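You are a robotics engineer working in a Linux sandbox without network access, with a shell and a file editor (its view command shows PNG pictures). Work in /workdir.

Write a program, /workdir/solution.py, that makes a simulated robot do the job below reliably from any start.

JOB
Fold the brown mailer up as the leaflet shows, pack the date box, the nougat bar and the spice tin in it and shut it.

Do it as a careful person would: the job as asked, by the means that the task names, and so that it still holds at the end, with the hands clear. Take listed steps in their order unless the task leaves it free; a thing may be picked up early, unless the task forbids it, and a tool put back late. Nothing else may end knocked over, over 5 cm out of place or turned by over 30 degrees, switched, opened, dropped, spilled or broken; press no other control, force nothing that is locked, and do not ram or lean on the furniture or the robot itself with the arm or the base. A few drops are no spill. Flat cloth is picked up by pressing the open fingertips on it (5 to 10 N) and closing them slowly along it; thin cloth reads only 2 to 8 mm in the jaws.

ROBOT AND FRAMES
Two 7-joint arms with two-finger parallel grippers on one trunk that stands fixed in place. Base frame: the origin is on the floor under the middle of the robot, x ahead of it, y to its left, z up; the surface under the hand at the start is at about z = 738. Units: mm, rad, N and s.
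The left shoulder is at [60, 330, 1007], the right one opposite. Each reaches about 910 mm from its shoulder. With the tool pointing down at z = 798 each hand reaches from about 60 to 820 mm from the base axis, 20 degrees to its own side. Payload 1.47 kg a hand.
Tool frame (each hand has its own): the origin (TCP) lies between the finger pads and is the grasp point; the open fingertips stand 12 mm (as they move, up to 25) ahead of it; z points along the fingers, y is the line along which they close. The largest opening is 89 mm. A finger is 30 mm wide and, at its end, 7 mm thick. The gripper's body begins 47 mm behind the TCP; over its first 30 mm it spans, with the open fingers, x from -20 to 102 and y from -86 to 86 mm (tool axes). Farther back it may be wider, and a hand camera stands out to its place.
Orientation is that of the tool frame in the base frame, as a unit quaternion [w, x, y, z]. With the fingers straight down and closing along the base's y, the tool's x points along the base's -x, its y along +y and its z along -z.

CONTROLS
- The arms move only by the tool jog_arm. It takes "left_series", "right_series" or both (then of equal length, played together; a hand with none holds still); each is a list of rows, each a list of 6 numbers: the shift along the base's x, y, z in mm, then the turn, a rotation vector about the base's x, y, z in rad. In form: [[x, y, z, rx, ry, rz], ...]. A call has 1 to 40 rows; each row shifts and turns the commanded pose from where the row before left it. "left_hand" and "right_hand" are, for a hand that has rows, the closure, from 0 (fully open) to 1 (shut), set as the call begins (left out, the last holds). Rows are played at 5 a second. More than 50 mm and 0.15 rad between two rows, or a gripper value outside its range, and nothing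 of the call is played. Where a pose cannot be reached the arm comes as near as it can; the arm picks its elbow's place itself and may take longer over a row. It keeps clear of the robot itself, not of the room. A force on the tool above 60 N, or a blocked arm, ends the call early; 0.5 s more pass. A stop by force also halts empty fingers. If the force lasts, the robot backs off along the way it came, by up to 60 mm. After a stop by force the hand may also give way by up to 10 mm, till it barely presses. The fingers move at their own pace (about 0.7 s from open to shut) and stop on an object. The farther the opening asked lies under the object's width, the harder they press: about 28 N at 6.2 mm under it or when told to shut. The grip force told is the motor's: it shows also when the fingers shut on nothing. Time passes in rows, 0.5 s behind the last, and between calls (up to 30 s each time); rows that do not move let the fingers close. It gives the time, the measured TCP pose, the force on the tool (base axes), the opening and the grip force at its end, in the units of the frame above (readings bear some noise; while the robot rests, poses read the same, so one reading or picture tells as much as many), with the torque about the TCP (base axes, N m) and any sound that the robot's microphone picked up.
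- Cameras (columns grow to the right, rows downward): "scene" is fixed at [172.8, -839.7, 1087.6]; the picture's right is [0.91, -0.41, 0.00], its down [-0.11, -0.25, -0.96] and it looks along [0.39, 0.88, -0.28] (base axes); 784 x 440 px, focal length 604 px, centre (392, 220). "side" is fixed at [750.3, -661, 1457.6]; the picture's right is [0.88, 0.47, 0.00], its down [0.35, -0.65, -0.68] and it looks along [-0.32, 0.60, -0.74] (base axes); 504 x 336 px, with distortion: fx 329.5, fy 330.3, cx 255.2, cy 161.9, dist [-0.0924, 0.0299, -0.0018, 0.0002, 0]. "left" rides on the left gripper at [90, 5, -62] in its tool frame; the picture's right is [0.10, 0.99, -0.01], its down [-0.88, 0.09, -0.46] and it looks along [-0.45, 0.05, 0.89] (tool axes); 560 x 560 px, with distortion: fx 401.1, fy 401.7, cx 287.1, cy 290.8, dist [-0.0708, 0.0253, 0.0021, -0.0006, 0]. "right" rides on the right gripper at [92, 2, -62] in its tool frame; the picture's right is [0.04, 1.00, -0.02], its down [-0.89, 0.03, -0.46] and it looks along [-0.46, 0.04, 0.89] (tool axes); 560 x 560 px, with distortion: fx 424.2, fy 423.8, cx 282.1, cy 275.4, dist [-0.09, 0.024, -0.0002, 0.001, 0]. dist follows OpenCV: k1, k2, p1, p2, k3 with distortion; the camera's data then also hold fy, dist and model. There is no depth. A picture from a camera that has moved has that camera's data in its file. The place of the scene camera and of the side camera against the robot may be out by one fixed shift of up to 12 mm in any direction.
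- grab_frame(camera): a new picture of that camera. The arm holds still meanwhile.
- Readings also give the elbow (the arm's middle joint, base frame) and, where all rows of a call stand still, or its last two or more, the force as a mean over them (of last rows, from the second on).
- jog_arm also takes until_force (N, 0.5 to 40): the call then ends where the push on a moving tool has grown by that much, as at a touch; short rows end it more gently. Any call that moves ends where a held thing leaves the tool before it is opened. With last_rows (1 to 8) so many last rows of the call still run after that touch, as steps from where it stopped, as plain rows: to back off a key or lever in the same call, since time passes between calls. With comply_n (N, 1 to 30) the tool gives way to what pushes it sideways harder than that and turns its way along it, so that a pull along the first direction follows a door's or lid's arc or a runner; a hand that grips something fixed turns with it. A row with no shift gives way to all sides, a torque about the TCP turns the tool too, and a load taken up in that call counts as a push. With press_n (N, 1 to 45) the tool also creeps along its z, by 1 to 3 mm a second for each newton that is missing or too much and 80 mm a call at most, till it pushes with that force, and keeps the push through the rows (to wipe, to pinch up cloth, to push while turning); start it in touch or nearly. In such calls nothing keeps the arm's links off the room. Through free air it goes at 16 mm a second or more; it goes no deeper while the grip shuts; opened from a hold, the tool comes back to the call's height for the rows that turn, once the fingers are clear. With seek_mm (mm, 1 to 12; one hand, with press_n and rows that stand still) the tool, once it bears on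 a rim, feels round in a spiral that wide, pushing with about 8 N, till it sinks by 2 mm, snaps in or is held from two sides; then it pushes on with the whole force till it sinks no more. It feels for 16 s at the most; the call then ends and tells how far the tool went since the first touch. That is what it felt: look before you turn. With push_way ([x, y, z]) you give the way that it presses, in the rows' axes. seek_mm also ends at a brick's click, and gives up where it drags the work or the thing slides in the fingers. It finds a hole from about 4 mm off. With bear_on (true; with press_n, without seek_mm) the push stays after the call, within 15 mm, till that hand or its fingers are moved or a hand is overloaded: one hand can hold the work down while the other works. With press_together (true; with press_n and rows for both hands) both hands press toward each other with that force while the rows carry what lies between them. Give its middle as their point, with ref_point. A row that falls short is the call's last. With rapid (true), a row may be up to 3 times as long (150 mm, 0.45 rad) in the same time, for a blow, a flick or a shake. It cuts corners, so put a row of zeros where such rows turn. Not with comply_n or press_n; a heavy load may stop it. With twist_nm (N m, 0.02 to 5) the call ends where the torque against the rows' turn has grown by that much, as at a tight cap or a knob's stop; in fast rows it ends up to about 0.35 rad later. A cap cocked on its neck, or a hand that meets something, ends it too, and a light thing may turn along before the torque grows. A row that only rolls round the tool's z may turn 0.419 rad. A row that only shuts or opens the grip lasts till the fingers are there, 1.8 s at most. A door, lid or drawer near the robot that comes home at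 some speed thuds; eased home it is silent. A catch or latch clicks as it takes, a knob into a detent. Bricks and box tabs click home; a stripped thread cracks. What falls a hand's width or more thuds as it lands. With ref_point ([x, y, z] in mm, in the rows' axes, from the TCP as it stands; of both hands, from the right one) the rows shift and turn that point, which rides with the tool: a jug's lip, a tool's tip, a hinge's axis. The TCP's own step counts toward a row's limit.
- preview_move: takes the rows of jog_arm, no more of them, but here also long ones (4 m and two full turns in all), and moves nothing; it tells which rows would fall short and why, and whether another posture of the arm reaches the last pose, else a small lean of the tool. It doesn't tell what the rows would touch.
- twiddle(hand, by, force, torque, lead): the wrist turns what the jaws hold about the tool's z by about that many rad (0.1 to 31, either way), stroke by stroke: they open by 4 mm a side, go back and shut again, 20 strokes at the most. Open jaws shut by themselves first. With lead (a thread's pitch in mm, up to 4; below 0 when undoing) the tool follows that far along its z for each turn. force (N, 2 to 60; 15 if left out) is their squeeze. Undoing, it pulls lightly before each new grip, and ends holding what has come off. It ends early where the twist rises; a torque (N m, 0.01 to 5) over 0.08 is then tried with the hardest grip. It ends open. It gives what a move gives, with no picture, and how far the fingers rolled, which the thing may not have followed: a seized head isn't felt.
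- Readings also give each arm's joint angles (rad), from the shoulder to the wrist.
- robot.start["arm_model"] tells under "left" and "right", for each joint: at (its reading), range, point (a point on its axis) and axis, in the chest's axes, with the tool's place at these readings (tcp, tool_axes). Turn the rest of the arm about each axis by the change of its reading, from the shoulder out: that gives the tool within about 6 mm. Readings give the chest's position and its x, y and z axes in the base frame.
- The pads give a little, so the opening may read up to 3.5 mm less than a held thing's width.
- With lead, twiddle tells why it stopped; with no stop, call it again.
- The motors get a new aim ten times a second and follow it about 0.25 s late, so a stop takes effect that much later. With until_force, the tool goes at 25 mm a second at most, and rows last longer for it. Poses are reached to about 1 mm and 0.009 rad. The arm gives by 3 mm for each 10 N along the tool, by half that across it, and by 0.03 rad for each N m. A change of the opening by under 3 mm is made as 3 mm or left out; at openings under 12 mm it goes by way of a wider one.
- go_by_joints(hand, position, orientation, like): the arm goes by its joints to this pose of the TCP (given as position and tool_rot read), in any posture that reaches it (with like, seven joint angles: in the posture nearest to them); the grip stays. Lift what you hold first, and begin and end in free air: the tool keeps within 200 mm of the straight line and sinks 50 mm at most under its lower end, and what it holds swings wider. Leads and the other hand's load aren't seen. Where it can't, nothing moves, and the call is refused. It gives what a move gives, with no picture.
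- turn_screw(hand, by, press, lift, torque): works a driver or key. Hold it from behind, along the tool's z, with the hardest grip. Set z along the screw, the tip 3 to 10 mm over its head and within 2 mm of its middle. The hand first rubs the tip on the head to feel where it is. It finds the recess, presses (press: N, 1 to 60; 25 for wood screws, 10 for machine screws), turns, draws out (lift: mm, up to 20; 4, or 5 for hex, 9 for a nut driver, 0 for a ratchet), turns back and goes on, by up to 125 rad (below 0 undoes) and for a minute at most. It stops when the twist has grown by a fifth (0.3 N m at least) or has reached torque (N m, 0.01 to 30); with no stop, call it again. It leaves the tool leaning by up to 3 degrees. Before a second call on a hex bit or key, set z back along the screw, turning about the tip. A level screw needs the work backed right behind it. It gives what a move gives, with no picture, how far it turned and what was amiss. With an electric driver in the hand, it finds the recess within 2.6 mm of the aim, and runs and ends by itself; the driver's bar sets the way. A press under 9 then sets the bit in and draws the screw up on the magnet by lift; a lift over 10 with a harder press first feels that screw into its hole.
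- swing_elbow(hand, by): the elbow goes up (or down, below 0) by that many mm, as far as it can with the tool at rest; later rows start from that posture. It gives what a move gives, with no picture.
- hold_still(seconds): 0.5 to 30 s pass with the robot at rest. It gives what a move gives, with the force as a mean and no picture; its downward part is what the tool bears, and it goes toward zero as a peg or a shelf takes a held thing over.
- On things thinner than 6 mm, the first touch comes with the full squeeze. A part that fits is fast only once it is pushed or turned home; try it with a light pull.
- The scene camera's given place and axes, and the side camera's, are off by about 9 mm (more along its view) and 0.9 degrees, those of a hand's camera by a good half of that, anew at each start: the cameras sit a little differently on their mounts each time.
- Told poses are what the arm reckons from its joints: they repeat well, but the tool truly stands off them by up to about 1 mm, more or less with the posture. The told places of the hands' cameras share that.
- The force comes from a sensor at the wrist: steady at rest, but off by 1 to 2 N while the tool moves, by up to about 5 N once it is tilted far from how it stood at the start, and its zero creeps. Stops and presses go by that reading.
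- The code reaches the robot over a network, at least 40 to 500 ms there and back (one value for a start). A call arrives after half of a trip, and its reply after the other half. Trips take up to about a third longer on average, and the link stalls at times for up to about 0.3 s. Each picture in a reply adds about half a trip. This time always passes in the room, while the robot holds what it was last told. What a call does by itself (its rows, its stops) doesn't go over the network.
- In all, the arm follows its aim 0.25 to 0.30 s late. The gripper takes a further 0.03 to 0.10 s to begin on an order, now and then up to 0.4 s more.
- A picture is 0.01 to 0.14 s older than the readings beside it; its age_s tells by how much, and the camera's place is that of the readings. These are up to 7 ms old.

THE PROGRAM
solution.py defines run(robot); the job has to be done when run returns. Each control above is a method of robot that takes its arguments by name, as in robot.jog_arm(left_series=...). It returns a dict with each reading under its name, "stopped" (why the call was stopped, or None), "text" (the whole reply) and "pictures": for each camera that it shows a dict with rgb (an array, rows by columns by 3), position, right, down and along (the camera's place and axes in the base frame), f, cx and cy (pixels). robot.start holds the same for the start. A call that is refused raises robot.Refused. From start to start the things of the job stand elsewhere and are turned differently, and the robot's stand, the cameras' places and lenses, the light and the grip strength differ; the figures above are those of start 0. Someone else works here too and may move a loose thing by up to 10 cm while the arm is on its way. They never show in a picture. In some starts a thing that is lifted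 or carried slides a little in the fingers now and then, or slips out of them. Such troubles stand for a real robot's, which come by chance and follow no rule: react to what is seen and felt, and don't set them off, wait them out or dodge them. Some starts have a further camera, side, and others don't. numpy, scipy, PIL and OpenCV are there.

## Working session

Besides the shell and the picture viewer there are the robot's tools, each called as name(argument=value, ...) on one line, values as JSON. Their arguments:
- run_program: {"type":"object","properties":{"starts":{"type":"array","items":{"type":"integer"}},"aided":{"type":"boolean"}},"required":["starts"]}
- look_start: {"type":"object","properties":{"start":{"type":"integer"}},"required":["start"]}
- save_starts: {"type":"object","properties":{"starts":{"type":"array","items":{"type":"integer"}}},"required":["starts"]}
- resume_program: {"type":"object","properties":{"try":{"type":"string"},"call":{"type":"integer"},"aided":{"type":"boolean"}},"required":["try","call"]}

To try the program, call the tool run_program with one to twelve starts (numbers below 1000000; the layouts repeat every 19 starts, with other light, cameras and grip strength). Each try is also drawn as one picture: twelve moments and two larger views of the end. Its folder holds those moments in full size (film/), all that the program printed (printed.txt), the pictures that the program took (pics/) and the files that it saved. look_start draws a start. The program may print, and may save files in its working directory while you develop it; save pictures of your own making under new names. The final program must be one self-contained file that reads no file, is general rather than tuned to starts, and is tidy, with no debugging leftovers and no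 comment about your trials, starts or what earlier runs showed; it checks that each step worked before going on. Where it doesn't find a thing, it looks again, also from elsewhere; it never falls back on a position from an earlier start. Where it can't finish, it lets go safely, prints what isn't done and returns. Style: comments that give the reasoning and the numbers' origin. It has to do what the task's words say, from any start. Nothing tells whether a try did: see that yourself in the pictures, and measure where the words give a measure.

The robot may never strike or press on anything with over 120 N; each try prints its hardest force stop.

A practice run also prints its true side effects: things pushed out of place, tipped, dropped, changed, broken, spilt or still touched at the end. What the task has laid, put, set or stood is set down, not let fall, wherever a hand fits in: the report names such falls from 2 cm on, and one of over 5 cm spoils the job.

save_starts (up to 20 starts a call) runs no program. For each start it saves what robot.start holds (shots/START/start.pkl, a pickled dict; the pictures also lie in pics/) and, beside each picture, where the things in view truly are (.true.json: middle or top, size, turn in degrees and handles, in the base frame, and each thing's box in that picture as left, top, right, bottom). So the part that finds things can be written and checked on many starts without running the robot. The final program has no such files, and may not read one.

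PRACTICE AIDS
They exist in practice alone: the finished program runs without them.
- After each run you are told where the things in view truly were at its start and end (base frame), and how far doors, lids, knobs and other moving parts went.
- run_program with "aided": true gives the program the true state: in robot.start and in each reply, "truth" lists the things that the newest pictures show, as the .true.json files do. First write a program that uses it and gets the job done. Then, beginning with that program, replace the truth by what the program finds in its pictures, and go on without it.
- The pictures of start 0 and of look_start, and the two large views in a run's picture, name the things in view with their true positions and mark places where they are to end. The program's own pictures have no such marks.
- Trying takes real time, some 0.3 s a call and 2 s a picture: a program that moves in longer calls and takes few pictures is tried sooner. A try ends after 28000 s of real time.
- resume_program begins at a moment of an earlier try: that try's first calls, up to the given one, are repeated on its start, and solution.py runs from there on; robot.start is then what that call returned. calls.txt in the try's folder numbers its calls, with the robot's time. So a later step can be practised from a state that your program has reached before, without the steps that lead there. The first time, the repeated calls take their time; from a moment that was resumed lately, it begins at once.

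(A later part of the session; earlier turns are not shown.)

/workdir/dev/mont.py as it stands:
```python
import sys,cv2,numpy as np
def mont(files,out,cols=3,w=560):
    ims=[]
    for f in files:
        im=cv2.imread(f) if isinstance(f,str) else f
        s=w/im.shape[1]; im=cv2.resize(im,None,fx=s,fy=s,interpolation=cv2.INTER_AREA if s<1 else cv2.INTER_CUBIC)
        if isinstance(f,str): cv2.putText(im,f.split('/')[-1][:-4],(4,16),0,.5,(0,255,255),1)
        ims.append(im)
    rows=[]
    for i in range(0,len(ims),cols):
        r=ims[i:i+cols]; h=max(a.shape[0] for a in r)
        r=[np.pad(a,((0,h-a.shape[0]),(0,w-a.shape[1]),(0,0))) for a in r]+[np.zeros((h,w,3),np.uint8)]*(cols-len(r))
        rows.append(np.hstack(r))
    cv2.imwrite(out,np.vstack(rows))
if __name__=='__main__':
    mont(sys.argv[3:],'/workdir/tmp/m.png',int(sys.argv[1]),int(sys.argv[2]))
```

```bash
cd /workdir && cat src/c_hands.py src/d_bench.py
```

```text
# ---------------------------------------------------------------------------------------------
# Moving

SHOULDER = {"left": np.array([60.0, 330, 1007]), "right": np.array([60.0, -330, 1007])}
FULL = 88.7          # the largest opening
HALF_FINGER = 15.0   # half a finger's width
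PAD = 6.5            # a fingertip's thickness; from 8 mm behind the tip on it is twice that
OUT_OF_REACH = "a pose is out of reach"


def tip_reach(opening):
    """How far the fingertips stand ahead of the TCP. The fingers swing on 55 mm links, which
    gives 12 mm when they are open and 24.4 mm when they are shut."""
    return np.sqrt(55.0 ** 2 - (opening / 2 - 9) ** 2) - 29.9


def pose(x, y, z, turn=0.0, lean=(0.0, 0.0), opening=0.0, point=(0.0, 0.0, 0.0)):
    """A hand's pose as nine numbers that can be blended.

    x, y, z is where a point of the fingers is; point gives that point in the tool's axes, from
    the middle between the fingertips at this opening. The fingers point down with the camera
    toward the bearing turn; then the wrist is leaned toward +x and +y by lean."""
    return np.array([x, y, z, turn, *lean, point[0], point[1], point[2] + tip_reach(opening)])


def tool_frame(p):
    axes = rotation((-p[5], p[4], 0)) @ rotation((0, 0, p[3])) @ np.diag([1.0, -1, -1])
    return p[:3] - axes @ p[6:], axes


def turn_and_lean(axes, near):
    """The reverse of tool_frame; of the turns that are 360 apart, the one nearest to near."""
    up = -axes[:, 2]
    level = np.hypot(up[0], up[1])
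    lean = np.degrees(np.arctan2(level, up[2])) * up[:2] / max(level, 1e-9)
    camera = rotation((lean[1], -lean[0], 0)) @ axes[:, 0]
    return nearest(np.degrees(np.arctan2(camera[1], camera[0])), near), lean


def raised(p, by):
    return p + by * np.eye(9)[2]


def bearing(hand, place):
    """From the shoulder to a place. With the camera turned this way the wrist is mid-range."""
    return np.degrees(np.arctan2(place[1] - SHOULDER[hand][1], place[0] - SHOULDER[hand][0]))


def stretch(hand, p):
    """From the shoulder to the wrist joint, which the arm model has 247 mm behind the TCP and
    76 mm beside the tool's axis. The straight arm spans 644 mm."""
    tcp, axes = tool_frame(p)
    x, y, z = (SHOULDER[hand] - tcp) @ axes
    return np.hypot(np.hypot(x, y) - 76, z + 247)


class Hands:
    """Both arms, moved along paths of poses in the base frame."""

    def __init__(self, robot):
        self.robot = robot
        self.reading = robot.start
        self.clicks = dict.fromkeys(HANDS, 0)   # heard while that hand moved
        # jog_arm takes steps from the commanded pose, so that pose is tracked here.
        self.aim = {hand: pose(0, 0, 0) for hand in HANDS}
        for hand in HANDS:
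            self.resync(hand)

    def force(self, hand):
        return np.array(self.reading[f"{hand}_wrist_force"], float)

    def opening(self, hand):
        return self.reading[f"{hand}_gripper_width"]

    def squeeze(self, hand):
        return self.reading[f"{hand}_finger_force"]

    def measured(self, hand):
        """The measured pose, for the same point of the fingers as the last aim."""
        w, x, y, z = self.reading[f"{hand}_tool_rot"]
        axes = Rotation.from_quat([x, y, z, w]).as_matrix()
        tcp = np.array(self.reading[f"{hand}_position"], float)
        # The last joint tells how far the wrist is wound, which the orientation alone doesn't.
        wound = SIDE[hand] * np.degrees(self.reading[f"{hand}_joint angles"][6])
        turn, lean = turn_and_lean(axes, bearing(hand, tcp) + wound)
        point = self.aim[hand][6:]
        return np.r_[tcp + axes @ point, turn, lean, point]

    def resync(self, hand):
        self.aim[hand] = self.measured(hand)

    def go_by_joints(self, hand, p, like):
        tcp, axes = tool_frame(p)
        x, y, z, w = Rotation.from_matrix(axes).as_quat().tolist()
        self.reading = self.robot.go_by_joints(hand=hand, position=tcp.tolist(),
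                                               orientation=[w, x, y, z], like=like)
        self.resync(hand)

    def move(self, paths, openings=None, speed=150, **options):
        """Take each hand through its poses, at speed (mm/s) at most. True if a touch ended it."""
        track = {hand: [self.aim[hand]] for hand in paths}
        for goals in zip(*(np.atleast_2d(path) for path in paths.values())):
            # Rows are played at 5 a second and may turn by 8.6 degrees.
            legs = [(poses[-1], goal) for poses, goal in zip(track.values(), goals)]
            rows = max(max(np.linalg.norm(tool_frame(b)[0] - tool_frame(a)[0]) / (speed / 5),
                           (abs(b[3] - a[3]) + np.linalg.norm(b[4:6] - a[4:6])) / 8.2, 1)
                       for a, b in legs)
            for poses, (a, b) in zip(track.values(), legs):
                poses += list(np.linspace(a, b, int(np.ceil(rows)) + 1)[1:])
        for hand, opening in (openings or {}).items():
            options[f"{hand}_hand"] = float(np.clip(1 - opening / FULL, 0, 1))
        ahead = {hand: poses[1:] for hand, poses in track.items()}
        stops = 0
        while any(ahead.values()):
            part = {hand: poses[:40] for hand, poses in ahead.items()}
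            stopped = self.play(part, options)
            done = 40
            if stopped:
                if "as was asked" in stopped:
                    return True
                misses = sum(np.linalg.norm((np.array(poses) - self.aim[hand])[:, :6], axis=1)
                             for hand, poses in part.items())
                done = int(misses.argmin())
                stops += 1
                # A path goes on past a pose that was nearly reached. It also goes on when a
                # "held thing" is lost, as that is told too when card slides off a finger that
                # only pushed it; whoever carries something checks the grip.
                nearly = stopped == OUT_OF_REACH and self.shortfall() < 8
                if stops > 8 or not (nearly or "held thing left" in stopped):
                    raise Setback(stopped)
                done += nearly
            ahead = {hand: poses[done:] for hand, poses in ahead.items()}
        return False

    def play(self, part, options):
        """One call of jog_arm, a row for each pose. Gives why it ended early, or None."""
        series = {}
        for hand, poses in part.items():
            frames = [tool_frame(p) for p in [self.aim[hand]] + poses]
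            series[f"{hand}_series"] = [
                np.r_[tcp - last_tcp, Rotation.from_matrix(axes @ last_axes.T).as_rotvec()].tolist()
                for (last_tcp, last_axes), (tcp, axes) in zip(frames, frames[1:])]
        self.reading = self.robot.jog_arm(**series, **options)
        stopped = self.reading["stopped"]
        if "out of reach" in self.reading["text"]:
            stopped = OUT_OF_REACH
        for hand, poses in part.items():
            self.clicks[hand] += self.reading["text"].count("click")
            self.aim[hand] = poses[-1]
            if stopped:
                self.resync(hand)
        return stopped

    def shortfall(self):
        told = re.findall(r"short by ([\d.]+) mm", self.reading["text"])
        return max(map(float, told), default=np.inf)

    def grip(self, hand, opening):
        self.move({hand: [self.aim[hand]] * 2}, {hand: opening})
        return self.opening(hand)

    def give(self, hand):
        """The way in which an arm yields to a push from below: for each mm upward, 0.55 mm away
        from its shoulder if the hand points down, and less if it lies level."""
        slant = np.interp(tool_frame(self.aim[hand])[1][2, 2], [-0.8, 0], [0.55, 0.1])
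        return np.r_[np.multiply(slant, cos_sin(bearing(hand, self.aim[hand]))), 1]

    def bear_down(self, hand, force):
        """Press down, and keep pressing until this hand is moved again. The press goes straight
        against the arm's give, which would otherwise drag the work along."""
        way = -self.give(hand) / np.linalg.norm(self.give(hand))
        self.move({hand: [self.aim[hand]] * 5}, press_n=float(-force * way[2]),
                  push_way=way.tolist(), bear_on=True)
        if self.force(hand)[2] < force / 2:
            raise Setback(f"the {hand} hand missed what it was to hold down")

    def ease_off(self, hand, opening):
        """End a press the way it came. The arm has yielded by about 1 mm for each 2 N."""
        self.resync(hand)
        back = self.give(hand) * max(self.force(hand)[2], 0) / 2
        self.move({hand: [self.aim[hand] + np.r_[back, np.zeros(6)]] * 2}, {hand: opening})

    def lift(self, hand, by, way=(0, 0, 1)):
        """A press has shifted the commanded pose, so that is read anew in free air."""
        self.move({hand: [self.aim[hand] + by * np.r_[way, np.zeros(6)]] * 2})
        self.resync(hand)

    def wait(self, seconds):
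        self.reading = self.robot.hold_still(seconds=seconds)



# ---------------------------------------------------------------------------------------------
# The work place

# Both hands reach all round the mailer when its bottom lies here with the lid toward the robot.
SPOT = np.array([520.0, 0.0, 0.0])
SPOT_YAW = 90.0

# Places and turns, in the mailer's frame, from which a hand looks at it.
ABOVE = (40, 0, 245, 0)
BESIDE = (150, 0, 245, 90)
AFAR = (210, 0, 245, 90)


class Bench:
    """What is known of the mailer and the goods, and moves in the mailer's frame."""

    def __init__(self, robot):
        self.robot = robot
        self.hands = Hands(robot)
        self.mailer = Mailer(SPOT + (0, 0, 738), SPOT_YAW)   # only the middle of the first search
        self.spot = SPOT.copy()
        self.mounts = {hand: np.zeros(6) for hand in HANDS}
        self.goods = dict.fromkeys(GOODS)   # those still to be packed, and where they were seen
        self.packed = {}                    # y in the mailer's frame of those that are in it
        self.overview = []
        self.tries = 0                      # how often the present step has failed

    @property
    def table(self):
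        return self.mailer.origin[2]

    def at(self, hand, x, y, z, turn=0.0, lean=(0.0, 0.0), opening=0.0, point=(0.0, 0.0, 0.0)):
        """A pose in the mailer's frame, mirrored for the right hand, so that +x is always that
        hand's own side. At turn 0 its camera is toward the front, at 90 outward."""
        side, yaw = SIDE[hand], self.mailer.yaw
        return pose(*self.mailer.to_base((side * x, y, z)), yaw - 90 + side * turn,
                    (rotation((0, 0, yaw)) @ (side * lean[0], lean[1], 0))[:2], opening,
                    (point[0], side * point[1], point[2]))

    def where(self, hand):
        """The measured place of the fingers, mirrored like the poses of at."""
        return self.mailer.from_base(self.hands.measured(hand)[:3]) * (SIDE[hand], 1, 1)

    def go(self, hand, path, opening=None, **options):
        openings = None if opening is None else {hand: opening}
        return self.hands.move({hand: path}, openings, **options)

    def resting(self, hand):
        middle = np.clip(self.mailer.origin[1], -100, 100)
        return pose(SPOT[0] + 30, middle + SIDE[hand] * 230, self.table + 150)

    def rest(self, *hands):
        self.hands.move({hand: self.resting(hand) for hand in hands}, speed=200)

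    def unwind(self):
        """Bring the arms into a known posture: elbow up, the wrist in the middle of its range.
        A hand may swing wide on the way, so it first rises above the mailer's lid."""
        high = self.table + 340
        for hand in sorted(HANDS, key=lambda hand: SIDE[hand] * self.hands.aim[hand][1]):
            if self.hands.aim[hand][2] < high - 120:
                with suppress(Setback):
                    self.hands.lift(hand, high - self.hands.aim[hand][2])
            self.hands.go_by_joints(hand, pose(SPOT[0], SHOULDER[hand][1], high),
                                    [0, -0.05, 0, 1.75, 0, 1.45, 0])

    def picture(self, hand):
        return Picture(self.robot.grab_frame(camera=hand)["pictures"][hand], self.mounts[hand])

    def view(self, poses):
        """Pictures from these poses. Two still rows let the lagging arms come to rest."""
        self.hands.move({hand: [p] * 3 for hand, p in poses.items()}, dict.fromkeys(poses, FULL),
                        speed=220)
        return [self.picture(hand) for hand in poses]

    def look(self, hand, crease=None, view=BESIDE):
        """Find the mailer anew, if need be from further places. Gives that crease's angle."""
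        for shift in ((0, 0, 0, 0), (10, -40, 40, 0), (40, 30, 70, 0)):
            pictures = self.view({hand: self.at(hand, *np.add(view, shift))})
            guesses = [deepcopy(self.mailer) for _ in range(2)]
            search_mailer(guesses[1], pictures, (120, 120), 40)   # in case it was moved
            if 5 < self.mailer.folds["back"] < 30:   # or in case it has tipped onto its lid
                guesses.append(deepcopy(self.mailer))
                guesses[2].folds["bottom"] = self.mailer.folds["back"]
            shares = []
            for guess in guesses:
                if crease:
                    fit_mailer(guess, pictures)
                    scan_crease(guess, *pictures, crease)
                loose = [name for name in ("bottom", "front", "back") if 5 < guess.folds[name] < 89]
                shares.append(fit_mailer(guess, pictures, loose))
            best = np.argmax([shares[0] + 0.1] + shares[1:])
            if shares[best] > 0.3:
                self.mailer = guesses[best]
                self.mailer.folds["bottom"] = 0.0   # the next hand that holds it lays it flat
                return self.mailer.folds.get(crease)
        raise Setback("the mailer doesn't show as it should")

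    def survey(self, blank=False):
        """Find the goods, and if asked the flat blank, from high above. Whatever doesn't show
        from the first places is looked for from further ones."""
        self.overview = []
        for places in (((520, 450, 0), (520, 170, 0)),
                       ((380, 400, 10), (520, 480, 22), (640, 330, 0))):
            for x, y, tilt in places:
                self.overview += self.view({
                    hand: pose(x, side * y, self.table + 390, side * 90, (0, -side * tilt))
                    for hand, side in SIDE.items()})
            missing = []
            if blank:
                self.mailer = Mailer(SPOT + (0, 0, self.table), SPOT_YAW)
                search_mailer(self.mailer, self.overview, (200, 340), 180)
                if fit_mailer(self.mailer, self.overview, tolerance=8) < 0.3:
                    missing.append("mailer")
            self.goods = {name: find_good(name, self.overview, self.table) for name in self.goods}
            missing += [name for name, good in self.goods.items() if good is None]
            if not missing:
                return
        raise Setback(f"not found: {', '.join(missing)}")

    def bare(self, places):
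        """Whether the bare table showed at these places in the last survey."""
        points = np.insert(places, 2, self.table, axis=-1)
        return np.any([picture.sample(picture.blue, points) > 0.5 for picture in self.overview], 0)

    def free(self, hand):
        """Open a hand and draw it off: upward, or backward if it lies nearly level. Ears spring
        against the opened jaws, so that the mailer could rise with them and jam there. Jaws that
        have room along the mailer therefore go on opening as they rise clear of its side flap."""
        opening = self.hands.opening(hand) + 18
        self.hands.ease_off(hand, opening)
        _, across, back = -tool_frame(self.hands.aim[hand])[1].T
        way, rise = back if back[2] < 0.75 else (0, 0, 1), 90
        if abs(across[:2] @ cos_sin(self.mailer.yaw)) > 0.9 and 19.5 < opening < 26:
            for opening in (39, 61):
                self.hands.lift(hand, 16, way)
                self.hands.grip(hand, opening)
                rise -= 16
        self.hands.lift(hand, rise, way)

    def let_go(self):
        """Free the hands that are down at the work, and take both aside. The one that presses
        harder goes last, so that the other can't lift the mailer."""
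        paths = {}
        for hand in sorted(HANDS, key=lambda hand: self.hands.force(hand)[2]):
            rest = self.resting(hand)
            _, y, z = self.hands.measured(hand)[:3] - rest[:3]
            if z < (80 if SIDE[hand] * y < -30 else -10):
                with suppress(Setback):
                    self.free(hand)
            p = self.hands.aim[hand]
            paths[hand] = [np.r_[p[0], rest[1], max(p[2], rest[2]), p[3:]], rest]
        with suppress(Setback):
            self.hands.move(paths, speed=200)
```

```bash
cd /workdir && dev/st 092_start129 9 0 175 | tail -32; echo; dev/st 092_start120 9 0 175 | sed -n '28,62p'
```

```text
 427 pinch:1315/grip t848 L[87.7 -0.4 6.1]F[-1 0 2]w3.1/25 
 428 hold_upright:1348/lift t850 R[-88.1 -0.5 129.0]F[-0 -0 0]w31.3/0.1 
 429 hold_upright:1349/look t851 R[-149.8 -0.0 256.6]F[-0 -0 0]w88.7/0.1 
@430 look [519.0 15.6 746.9 89.0]  sh[0.77 0.77] F=87 B=86 LO=38
 431 roll_inner_wall:1410/look t853 R[-149.6 -0.0 256.5]F[-0 -0 0]w88.7/0 
@432 look [518.8 15.9 746.9 89.0]  sh[0.78 0.78 0.78 0.78] F=87 B=86 LO=38
 433 raise_outer_wall:1383 t860 R[-237.0 -7.4 16.1]F[1 -1 -0]w0.0/22 
 434 raise_outer_wall:1386 t861 L[88.1 -0.2 6.3]F[-1 -0 1]w3.1/25 
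 435 raise_outer_wall:1387 t862 R[-198.9 -7.6 16.2]F[1 -1 -0]w0.0/23 
 436 raise_outer_wall:1388 t864 L[86.9 -0.7 6.1]F[0 0 3]w3.1/25 R[-188.4 -6.8 39.7]F[1 -1 -1]w0.0/22 
 437 raise_outer_wall:1389/bear_down t866 L[87.0 -0.3 5.6]F[-0 1 14]w3.1/25 
 438 raise_outer_wall:1390 t870 L[87.5 -0.3 4.9]F[-0 -1 14]w3.1/25 R[-96.3 -7.0 101.0]F[-1 -1 0]w0.0/23 
 439 roll_inner_wall:1412 t872 L[87.6 -0.1 4.8]F[-1 -1 14]w3.1/25 R[-55.5 -7.2 66.4]F[0 -1 2]w0.0/22 
 440 roll_inner_wall:1413 t873 L[87.6 -0.1 4.8]F[-0 -1 13]w3.1/24 R[-83.4 -7.3 63.7]F[0 0 2]w60.1/0.4 
 441 roll_inner_wall:1414 t874 L[87.6 -0.1 4.8]F[-0 -1 13]w3.1/25 R[-82.7 -7.3 40.9]F[-0 1 4]w60.5/0.7 
 442 roll_inner_wall:1417 t875 L[87.5 -0.1 4.7]F[-0 -1 14]w3.1/26 R[-72.8 -3.8 37.5]F[-1 -2 2]w45.0/0.2 
 443 roll_inner_wall:1417 t876 L[87.6 -0.1 4.7]F[-0 -0 14]w3.1/25 R[-74.5 -3.1 22.2]F[0 -0 3]w35.6/0.3 
 444 roll_inner_wall:1417 t877 L[87.6 -0.0 4.7]F[-0 -1 14]w3.1/25 R[-76.2 -3.2 9.4]F[0 0 3]w32.9/0.5 
 445 lock_inner_wall:1427 t879 L[87.7 -0.1 4.6]F[-0 -2 14]w3.1/25 R[-86.2 -2.8 8.6]F[2 -1 0]w9.3/28 
 446 lock_inner_wall:1435/grip t880 L[87.6 -0.1 4.5]F[-0 -2 14]w3.1/25 R[-87.0 -3.4 8.5]F[0 -1 0]w13.3/0.4 
 447 lock_inner_wall:1437 t882 L[86.9 0.9 4.2]F[-1 -0 15]w3.1/25 R[-87.5 35.2 28.7]F[2 -1 -1]w13.3/0.6 heard: click, click
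 448 lock_inner_wall:1438 t886 L[87.3 0.5 4.0]F[-0 0 15]w3.1/25 R[-85.0 30.2 14.4]F[1 2 2]w13.3/0 stopped in row 14 (right hand): touch
 449 lock_inner_wall:1439 t888 L[86.9 0.3 3.8]F[-1 -1 15]w3.1/26 R[-88.2 -4.0 22.2]F[-0 -0 0]w13.3/0.1 
 450 ease_off:581 t890 L[86.9 0.3 3.8]F[-1 -1 13]w3.1/25 R[-88.0 -4.0 22.6]F[-0 -0 0]w31.3/0 
 451 free:730/lift t891 L[86.9 0.3 3.8]F[-1 -0 14]w3.1/25 R[-87.6 -4.1 112.3]F[-0 -1 0]w31.3/0.1 
 452 ease_off:581 t892 L[86.7 0.7 4.2]F[-1 -0 4]w20.8/0 
 453 free:727/lift t893 L[88.0 1.1 17.8]F[-1 -0 -0]w20.8/0.1 
 454 free:728/grip t894 L[88.1 1.3 18.6]F[-1 -0 -0]w38.8/0 
 455 free:727/lift t895 L[88.0 0.5 34.9]F[-1 -0 -0]w38.8/0.1 
 456 free:728/grip t896 L[88.2 0.8 37.8]F[-0 -0 -0]w60.8/0.1 
 457 free:730/lift t898 L[88.1 0.9 95.9]F[-0 -0 -1]w60.8/0.1 
 458 let_go:745 t899 L[230.5 -27.4 153.5]F[-0 -0 -0]w60.8/0.1 R[-229.8 -35.8 150.4]F[-0 -0 1]w31.3/0.1 

 450 pinch:1315/grip t895 L[86.9 -0.9 5.3]F[0 -1 3]w3.1/21 
 451 hold_upright:1348/lift t897 R[-87.5 -0.1 127.0]F[1 -0 0]w23.1/0.1 
 452 hold_upright:1349/look t899 R[-149.8 -0.5 257.1]F[1 -0 -0]w88.8/0.1 
@453 look [525.3 29.3 732.1 89.8]  sh[0.75 0.75] F=88 B=87 LO=38
 454 roll_inner_wall:1410/look t901 R[-150.0 -0.2 257.2]F[1 -0 -0]w88.8/0 
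@455 look [525.4 29.3 732.1 89.8]  sh[0.76 0.76 0.76 0.76] F=88 B=87 LO=38
 456 raise_outer_wall:1383 t908 R[-236.3 -9.3 16.5]F[1 -0 0]w0.0/19 
 457 raise_outer_wall:1386 t910 L[88.4 -2.3 5.9]F[0 -0 5]w3.1/13 
 458 raise_outer_wall:1387 t911 R[-198.7 -9.0 16.5]F[0 -0 -0]w0.0/19 
 459 raise_outer_wall:1388 t912 L[87.4 -1.8 5.5]F[0 -1 3]w2.7/21 R[-189.0 -9.4 38.9]F[0 -0 -1]w0.0/18 
 460 raise_outer_wall:1389/bear_down t914 L[87.1 -1.8 4.8]F[-0 -2 12]w2.7/21 
 461 raise_outer_wall:1390 t918 L[87.4 -1.6 4.2]F[0 -1 14]w2.7/21 R[-96.5 -9.1 101.0]F[0 -0 0]w0.0/19 
 462 roll_inner_wall:1412 t920 L[87.6 -1.5 4.1]F[0 -1 14]w2.7/21 R[-54.8 -8.7 66.1]F[1 1 4]w0.0/19 
 463 roll_inner_wall:1413 t921 L[87.7 -1.5 4.0]F[1 -1 14]w2.7/21 R[-81.9 -8.8 64.4]F[2 0 2]w60.5/0.8 
 464 roll_inner_wall:1414 t923 L[87.6 -1.5 4.0]F[0 -1 14]w2.7/21 R[-81.8 -9.4 40.6]F[1 -0 3]w60.5/0.4 
 465 roll_inner_wall:1417 t924 L[86.3 -0.9 4.1]F[-1 0 14]w2.7/21 R[-72.1 -4.9 36.5]F[-0 -1 1]w44.7/0.3 
 466 roll_inner_wall:1417 t926 L[88.2 -1.3 3.9]F[1 1 16]w2.7/21 R[-73.4 -6.3 26.4]F[1 -1 1]w36.8/3.4 stopped in row 2 (right hand): the held thing left the tool
 467 roll_inner_wall:1417 t927 L[87.8 -1.2 3.8]F[1 0 15]w2.7/21 R[-74.3 -6.2 24.6]F[1 0 8]w35.9/3.2 
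 468 roll_inner_wall:1417 t928 L[87.7 -1.4 3.7]F[1 0 15]w2.7/20 R[-74.4 -7.8 18.8]F[1 2 16]w35.9/7.3 
 469 lock_inner_wall:1427 t931 L[84.6 -0.9 3.5]F[-3 0 13]w2.7/21 R[-81.2 -7.4 14.6]F[6 -2 8]w29.2/20 
 470 lock_inner_wall:1434 t932 L[84.2 -0.8 3.5]F[-4 0 13]w3.1/21 R[-84.5 -6.9 13.4]F[2 -0 8]w23.1/20 
 471 lock_inner_wall:1434 t935 L[87.0 -1.3 3.1]F[-0 1 15]w3.1/21 R[-88.5 -6.9 10.9]F[-0 -1 3]w9.7/24 
 472 lock_inner_wall:1435/grip t937 L[86.4 -1.2 3.2]F[-1 0 14]w3.1/22 R[-86.9 -6.8 11.4]F[3 -1 1]w14.1/1.5 
 473 lock_inner_wall:1437 t939 L[85.5 -0.2 3.3]F[-1 2 15]w3.6/21 R[-87.2 33.0 28.7]F[4 -3 0]w13.7/0.8 
 474 lock_inner_wall:1438 t942 L[86.4 -1.3 3.3]F[-1 0 15]w3.1/21 R[-86.4 26.7 18.2]F[2 -1 2]w14.5/1.9 stopped in row 13 (right hand): touch
 475 lock_inner_wall:1439 t945 L[87.7 -2.5 3.5]F[-0 -2 14]w3.1/21 R[-87.2 -2.6 22.0]F[1 2 1]w14.1/1.8 
 476 lock_inner_wall:1444 t946 L[87.8 -2.4 3.5]F[0 -2 14]w3.1/21 R[-87.0 -3.3 8.7]F[1 1 2]w14.1/1.1 
 477 lock_inner_wall:1427 t948 L[89.3 -3.3 3.4]F[2 -3 14]w3.1/21 R[-86.7 -1.7 7.9]F[1 3 2]w9.7/24 
 478 lock_inner_wall:1435/grip t949 L[87.5 -2.4 3.4]F[-0 -2 14]w3.1/21 R[-86.9 -2.9 7.7]F[3 0 -0]w13.7/0.8 
 479 lock_inner_wall:1437 t952 L[86.4 -1.0 3.3]F[-1 0 15]w3.1/21 R[-87.3 35.3 27.8]F[3 -2 -1]w14.1/0.9 
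 480 lock_inner_wall:1438 t955 L[86.5 -1.5 3.3]F[-1 -1 14]w3.1/21 R[-86.8 29.1 19.2]F[1 0 2]w14.1/1.3 stopped in row 12 (right hand): touch
 481 lock_inner_wall:1439 t957 L[88.1 -2.8 3.2]F[1 -3 14]w3.1/21 R[-87.4 -3.2 22.2]F[1 2 1]w14.1/1.7 
 482 lock_inner_wall:1444 t958 L[87.9 -2.4 3.2]F[1 -1 14]w3.1/21 R[-87.5 -3.9 8.3]F[1 -1 2]w13.7/1.1 
 483 lock_inner_wall:1427 t960 L[89.9 -3.2 3.3]F[2 -4 14]w3.1/21 R[-86.5 -1.7 7.5]F[0 3 3]w10.1/24 
 484 lock_inner_wall:1435/grip t962 L[87.8 -2.1 3.3]F[0 -2 14]w3.1/21 R[-87.2 -1.3 7.9]F[2 0 1]w13.7/1 
```

```bash
cd /workdir && python dev/pl.py 092_start129 4 400 432 460 462 464; ls runs/092_start129 runs/092_start129/film
```

```text
runs/092_start129:
calls.txt
film
film.png
log.txt
pics
pics.pkl
printed.txt
solution.py
states.json

runs/092_start129/film:
00_0s.png
01_42s.png
02_65s.png
03_100s.png
04_158s.png
05_232s.png
06_287s.png
07_408s.png
08_574s.png
09_753s.png
10_836s.png
11_941s.png
```

View /workdir/runs/092_start129/film.png

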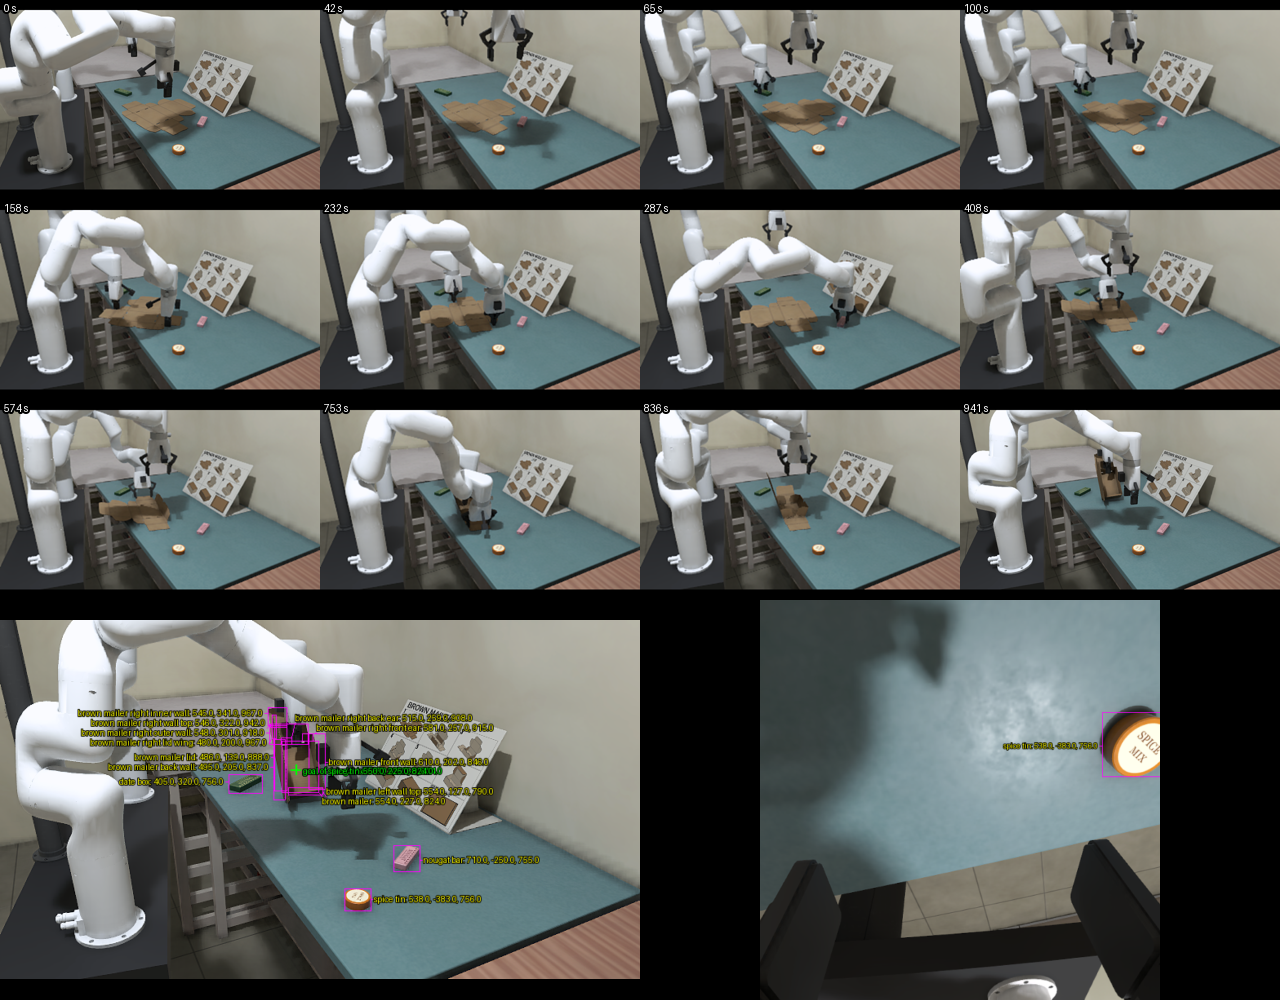

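```bash
cd /workdir && for s in 128 132 129 125 118 122 133 127 120; do echo "-- $s"; grep -E "OOR" runs/092_start$s/log.txt | cut -c1-210 | head -4; done; cat src/g_run.py | sed -n '/^STEPS/,$p'
```

```text
-- 128
 172 sweep_front:1224 t418 L[171.5 5.4 5.9]F[-2 0 32]w90.0/2.3 R[6.6 -123.5 139.0]F[0 0 0]w0.0/20 right hand OOR: row 31 (row 31: joint 1 at its end (1 is at the shoulder); short by 9.0 mm and 0.122 rad)
 174 free:730/lift t421 L[171.5 5.4 5.9]F[-3 1 32]w90.0/3.3 R[5.5 -123.4 143.3]F[1 -0 0]w18.0/0.1 right hand OOR: row 1 (row 1: joint 1 at its end (1 is at the shoulder); short by 25.0 mm and 0.0 rad)
-- 132
 238 free:730/lift t413 R[-25.6 -131.9 168.2]F[-0 -1 0]w18.0/0 right hand OOR: row 3 (row 3: joint 1 at its end (1 is at the shoulder); short by 20.0 mm and 0.0 rad)
 248 sweep_front:1224 t441 L[172.3 3.9 7.4]F[-3 -2 30]w89.6/2.4 R[-0.3 -117.0 145.6]F[-0 -1 0]w0.0/23 right hand OOR: row 29 (row 29: joint 1 at its end (1 is at the shoulder); short by 3.0 mm and 0.035 rad)
 251 free:730/lift t443 L[172.3 3.9 7.4]F[-3 -2 30]w89.6/2.2 R[-0.5 -115.8 150.0]F[-0 -0 0]w18.0/0.1 right hand OOR: row 1 (row 1: joint 1 at its end (1 is at the shoulder); short by 25.0 mm and 0.0 rad)
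 261 sweep_front:1224 t470 L[171.6 3.1 7.3]F[-4 -3 29]w89.6/2.1 R[-0.1 -119.1 143.5]F[0 -0 0]w0.0/22 right hand OOR: row 30 (row 30: joint 1 at its end (1 is at the shoulder); short by 9.0 mm and 0.122 rad)
-- 129
 280 free:730/lift t446 R[-27.2 -132.4 165.9]F[0 0 0]w18.0/0.1 right hand OOR: row 3 (row 3: joint 1 at its end (1 is at the shoulder); short by 23.0 mm and 0.0 rad)
 290 sweep_front:1224 t473 L[171.5 3.8 7.3]F[-5 -1 31]w89.6/2.8 R[-8.3 -113.5 147.7]F[-0 -0 0]w0.0/23 right hand OOR: row 28 (row 28: joint 1 at its end (1 is at the shoulder); short by 3.0 mm and 0.052 rad)
 293 free:730/lift t475 L[171.5 3.8 7.2]F[-5 -0 31]w89.6/2.3 R[-7.7 -112.5 152.5]F[-0 -0 0]w18.0/0.1 right hand OOR: row 1 (row 1: joint 1 at its end (1 is at the shoulder); short by 25.0 mm and 0.0 rad)
 303 sweep_front:1224 t502 L[171.9 3.3 7.4]F[-3 -1 31]w89.6/2.7 R[-7.4 -113.5 146.6]F[-1 -0 0]w0.0/22 right hand OOR: row 29 (row 29: joint 1 at its end (1 is at the shoulder); short by 9.0 mm and 0.14 rad)
-- 125
 209 free:730/lift t409 R[-27.5 -133.7 177.3]F[-0 0 0]w18.1/0 right hand OOR: row 3 (row 3: joint 1 at its end (1 is at the shoulder); short by 11.0 mm and 0.0 rad)
 221 sweep_front:1224 t441 L[171.3 3.6 7.6]F[-3 1 33]w89.6/1.8 R[6.0 -122.1 139.3]F[0 0 0]w0.0/17 right hand OOR: row 31 (row 31: joint 1 at its end (1 is at the shoulder); short by 9.0 mm and 0.122 rad)
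 223 free:730/lift t443 L[171.3 3.6 7.6]F[-2 1 33]w89.6/1.3 R[4.6 -122.2 144.9]F[-0 1 -0]w18.1/0.1 right hand OOR: row 1 (row 1: joint 1 at its end (1 is at the shoulder); short by 24.0 mm and 0.0 rad)
-- 118
 222 free:730/lift t430 R[-25.8 -130.4 165.8]F[-0 -0 1]w17.8/0 right hand OOR: row 3 (row 3: joint 1 at its end (1 is at the shoulder); short by 24.0 mm and 0.0 rad)
 234 sweep_front:1224 t462 L[172.0 4.0 7.2]F[-3 2 33]w89.9/2.7 R[-6.0 -113.0 145.5]F[-0 -0 0]w0.0/23 right hand OOR: row 29 (row 29: joint 1 at its end (1 is at the shoulder); short by 9.0 mm and 0.14 rad)
 236 free:730/lift t464 L[172.0 3.9 7.2]F[-3 2 33]w89.9/3 R[-7.0 -112.8 149.3]F[0 -1 -0]w17.8/0.1 right hand OOR: row 1 (row 1: joint 1 at its end (1 is at the shoulder); short by 25.0 mm and 0.0 rad)
-- 122
-- 133
-- 127
-- 120
STEPS = [("find the things", find_things),
         ("lay the blank out", lay_out),
         ("measure the blank", calibrate),
         ("lift the lid's edge", lift_lid),
         ("lift the front wall's edge", lift_front),
         ("fold up the front and the back wall", fold_walls),
         ("fold in the right ears", partial(fold_ears, hand="right")),
         ("fold in the left ears", partial(fold_ears, hand="left")),
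         ("raise the left outer wall", partial(start_side_wall, hand="left")),
         ("fold the right side wall", partial(fold_side_wall, hand="right", hold=hold_upright)),
         ("fold the left side wall", partial(fold_side_wall, hand="left", hold=pinch_wall)),
         ("fold the tuck flap and the left wing", fold_left_flaps),
         ("fold the right wing and lean the lid back", fold_right_flaps),
         *((f"pack the {name}", partial(pack, name=name)) for name in GOODS),
         ("shut the lid", shut_lid)]


def run(robot):
    bench = Bench(robot)
    for number, (task, step) in enumerate(STEPS):
        for bench.tries in range(4):
            try:
                step(bench)
                break
            except (Setback, robot.Refused) as setback:
                print(f"Setback while trying to {task}: {setback}")
                bench.let_go()
                if str(setback) == OUT_OF_REACH:   # an arm may have wound itself to a joint's end
                    with suppress(Setback, robot.Refused):
                        bench.unwind()
                        bench.rest(*HANDS)
        else:
            print("Not done:", "; ".join(task for task, _ in STEPS[number:]))
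            return
    print("The mailer is folded, packed and shut.")
```

```bash
cd /workdir && cat dev/hook.py dev/xp.py dev/xl
```

```text
# ======================= development hook (not part of the final program) =======================
import pickle as _pk, sys as _sys, json as _js, time as _tm
_LOG=open('log.txt','w',buffering=1); _print=print
def _log(*a): _print(*a,file=_LOG)
def print(*a): _print(*a); _log('##',*a)
_f=lambda v,d=0:'['+' '.join('%.*f'%(d,a) for a in v)+']'
_AB=lambda n:''.join(w[0] for w in n.split()).upper()
_TN={'front':'front wall','back':'back wall','lid':'lid','tuck':'tuck flap'}
for _h in HANDS:
    for _a,_b in (('front ear',)*2,('back ear',)*2,('wing','lid wing'),('outer','outer wall'),('top','wall top'),('inner','inner wall')): _TN[f'{_h} {_a}']=f'{OTHER[_h]} {_b}'
class _Stop(BaseException): pass
class _Proxy:
    def __init__(s,r): s.r=r; s.start=r.start; s.Refused=r.Refused; s.n=_DEV.get('call',0); s.b=None; s.T={}; s.pics=[]
    def __getattr__(s,name):
        def call(**kw):
            s.n+=1; r=getattr(s.r,name)(**kw)
            fr=_sys._getframe(1); who=[]
            while fr:
                if fr.f_code.co_name not in('play','move','go','call','run','_run','<listcomp>','_step','_go','_look2','_look','_survey','view','picture'): who.append('%s:%d'%(fr.f_code.co_name,fr.f_lineno))
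                fr=fr.f_back
            who=who[0] if who[0].split(':')[0] not in ('grip','lift','bear_down','wait','rest','look') else who[1]+'/'+who[0].split(':')[0]
            if name=='grab_frame':
                for t in r.get('truth') or []: s.T[t['name']]=t
                d=r['pictures'][kw['camera']]
                if d is not None:
                    s.pics.append(dict(n=s.n,who=who,cam=kw['camera'],data={k:v for k,v in d.items() if k!='rgb'},truth=r.get('truth'),state=_state(s.b),reading={k:v for k,v in s.b.hands.reading.items() if k not in('pictures','arm_model','truth')}))
                    _pk.dump(s.pics,open('pics.pkl','wb'))
                return r
            H=s.b.hands; old=H.reading; H.reading=r
            hs=[h for h in HANDS if h+'_series' in kw or kw.get('hand')==h or np.linalg.norm(r[h+'_wrist_force'])>6] or HANDS
            ex=[l for l in r['text'].split('\n') if not l.startswith(('left_','right_','chest','time_s')) and 'joints allow' not in l and not l.startswith('stops so far')]
            ex=' | '.join(ex).replace("the force on the tool changed by as much as was asked; the commanded pose now lies on the row's line, as far along as the tool got",'touch').replace('out of reach, approached as far as the arm can','OOR').replace('; the commanded pose is now the measured one','')
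            def tip(h):
                p=H.measured(h); t,R=tool_frame(p); return s.b.mailer.from_base(t+R[:,2]*tip_reach(np.clip(H.opening(h),0,FULL)))
            _log(' %d %s t%.0f'%(s.n,who,r['time_s']),*[h[0].upper()+_f(tip(h),1)+'F'+_f(H.force(h)@rotation((0,0,s.b.mailer.yaw)),_DEV.get('fd',0))+'w%.1f/%.2g'%(H.opening(h),r[h+'_finger_force']) for h in hs],ex[:260]); H.reading=old
            if who.split(':')[0] in _DEV.get('spy',()):
                T={}
                for c in ('scene',*hs[-1:]): s.n+=1; T.update({t['name']:t for t in s.r.grab_frame(camera=c).get('truth') or []}); s.pics.append(dict(n=s.n,who='spy',cam=c,truth=None))
                _pk.dump(s.pics,open('pics.pkl','wb'))
                _log('      ~',' '.join('%s=%.1f'%(_AB(n),T['brown mailer '+t]['now']) for n,t in _TN.items() if abs(T.get('brown mailer '+t,{}).get('now',0))>2 and not('ear' in n and abs(T['brown mailer '+t]['now']-90)<2)))
            return r
        return call
def _state(b): return dict(origin=b.mailer.origin.tolist(),yaw=float(b.mailer.yaw),folds={k:float(v) for k,v in b.mailer.folds.items()},mounts={h:b.mounts[h].tolist() for h in HANDS},goods={k:g and [np.asarray(g.centre).tolist(),*map(float,g[1:])] for k,g in b.goods.items()},packed={k:float(v) for k,v in b.packed.items()})
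def _truepose(T):
    A=[];B=[]
    for n,p in (('front wall',(0,-56.5)),('back wall',(0,56.5)),('left outer wall',(-90.7,0)),('right outer wall',(90.7,0))):
        if 'brown mailer '+n in T: A.append(p); B.append(T['brown mailer '+n]['pivot'][:2])
    if 'brown mailer' in T: A.append((0,0)); B.append(T['brown mailer']['centre'][:2])
    if len(A)<2: return None
    a=np.array(A)@[1,1j]; b=np.array(B)@[1,1j]; r=np.vdot(a-a.mean(),b-b.mean()); r/=abs(r); o=b.mean()-r*a.mean()
    return o.real,o.imag,nearest(np.degrees(np.angle(r)),90)
def _report(b,tag):
    T=b.robot.T; m=b.mailer; tp=_truepose(T)
    fo=[(n,v,T.get('brown mailer '+_TN.get(n,'-'),{}).get('now')) for n,v in m.folds.items()]
    _log('@%d'%b.robot.n,tag,_f([*m.origin,m.yaw],1),'err'+_f(np.r_[m.origin[:2],m.yaw]-tp,1) if tp else '','sh'+_f(_SH,2),' '.join('%s=%.0f%s'%(_AB(n),v,'' if t is None else '(%.0f)'%t) for n,v,t in fo if (abs(v)>2 or abs(t or 0)>2) and not(v==90 and abs((t or 90)-90)<4))); _SH.clear()
_SH=[]; _fit=fit_mailer
def fit_mailer(*a,**k): r=_fit(*a,**k); _SH.append(r); return r
_fg=find_good
def find_good(name,*a,**k):
    g=_fg(name,*a,**k); t=_P.T.get(name)
    _log('@%d'%_P.n,name,g and _f([*g.centre,*g[1:]]),'err'+_f([*(g.centre-t['centre'][:2]),nearest(g.yaw-t['yaw'],0,180)*(name!='spice tin'),g.length-t['size'][0],g.width-t['size'][1]],1) if g and t else ''); return g
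_l=Bench.look
def _look(s,*a,**k):
    s.robot.T={}
    try: return _l(s,*a,**k)
    finally: _report(s,'look')
Bench.look=_look; _s=Bench.survey
def _survey(s,*a,**k):
    s.robot.T={}
    try: return _s(s,*a,**k)
    finally: _report(s,'survey')
Bench.survey=_survey; _i=Bench.__init__
def _init(s,robot):
    _i(s,robot); robot.b=s; S=_DEV.get('state')
    if S:
        s.mailer=Mailer(S['origin'],S['yaw']); s.mailer.folds.update(S['folds'])
        for h in HANDS: s.mounts[h][:]=S['mounts'][h]
        s.goods={k:g and Good(np.array(g[0]),*g[1:]) for k,g in S['goods'].items()}; s.packed=S.get('packed',{})
Bench.__init__=_init; _run=run; _STATES={}
def _step(i,task,f,b):
    if b.tries>=_DEV.get('tries',9): raise _Stop
    if not b.tries: _STATES[i]=dict(call=b.robot.n,state=_state(b)); _js.dump(_STATES,open('states.json','w'))
    _log('== %d %s (try %d) call %d t%.0f'%(i,task,b.tries,b.robot.n,b.hands.reading['time_s'])); f(b)
    if f in(calibrate,find_things): _report(b,'calib '+' '.join(_f(m,1) for m in b.mounts.values()))
def run(robot):
    global _P; _P=_Proxy(robot); t0=_tm.time()
    STEPS[:]=[(t,partial(_step,i,t,f)) for i,(t,f) in enumerate(STEPS)][_DEV.get('first',0):_DEV.get('last',99)+1]
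    try: _run(_P)
    except _Stop: _log('## dev stop')
    _log('## end t%.0f real %.0f cpu %.0f'%(_P.b.hands.reading['time_s'],_tm.time()-t0,_tm.process_time()))

# ---- experiment helpers
def tr(b,tag='',cams=('scene',),keys=('outer','top','inner','ear','front wall','back wall')):
    b.robot.T={}
    for c in cams:
        try: b.robot.grab_frame(camera=c)
        except Exception as e: _log('no',c)
    T=b.robot.T; _log('@%d'%b.robot.n,tag,_f(_truepose(T) or [],1),' '.join('%s=%.1f'%(_AB(n),T['brown mailer '+t]['now']) for n,t in _TN.items() if 'brown mailer '+t in T and any(k in t for k in keys)))
def place(b,x,y,z,yaw): b.mailer.origin[:]=x,y,z; b.mailer.yaw=yaw
def only(f): STEPS[:]=[('x',f)]*(_DEV.get('first',0)+1); _DEV['tries']=1
def tl(b,tag):
    b.robot.T={}
    for c in ('scene','right','left'):
        b.robot.grab_frame(camera=c)
    _log('@%d'%b.robot.n,tag,_f(_truepose(b.robot.T) or [],1),' '.join('%s=%.1f/z%.0f'%(_AB(n[13:]),t['now'],t['centre'][2]-b.table) for n,t in sorted(b.robot.T.items()) if 'lid' in n or 'tuck' in n or 'front wall' in n or 'back wall' in n))
#!/bin/bash
# compact log of the last experiment: right hand only
grep -v -E "/look|/rest|/lift|let_go|ease_off" $(ls -d runs/* | tail -1)/log.txt | sed -E 's/^ *([0-9]+) [^ ]+ t[0-9]+ L\[[^]]*\](F\[[^]]*\])[^ ]* R\[[^]]*\]/\1 L\2 R/; s/w[0-9.]+\/[0-9.]+//' | awk '/^@/{print p, $0; p=""; next} {if(p)print p; p=$0} END{print p}' | cut -c1-${1:-150}
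```

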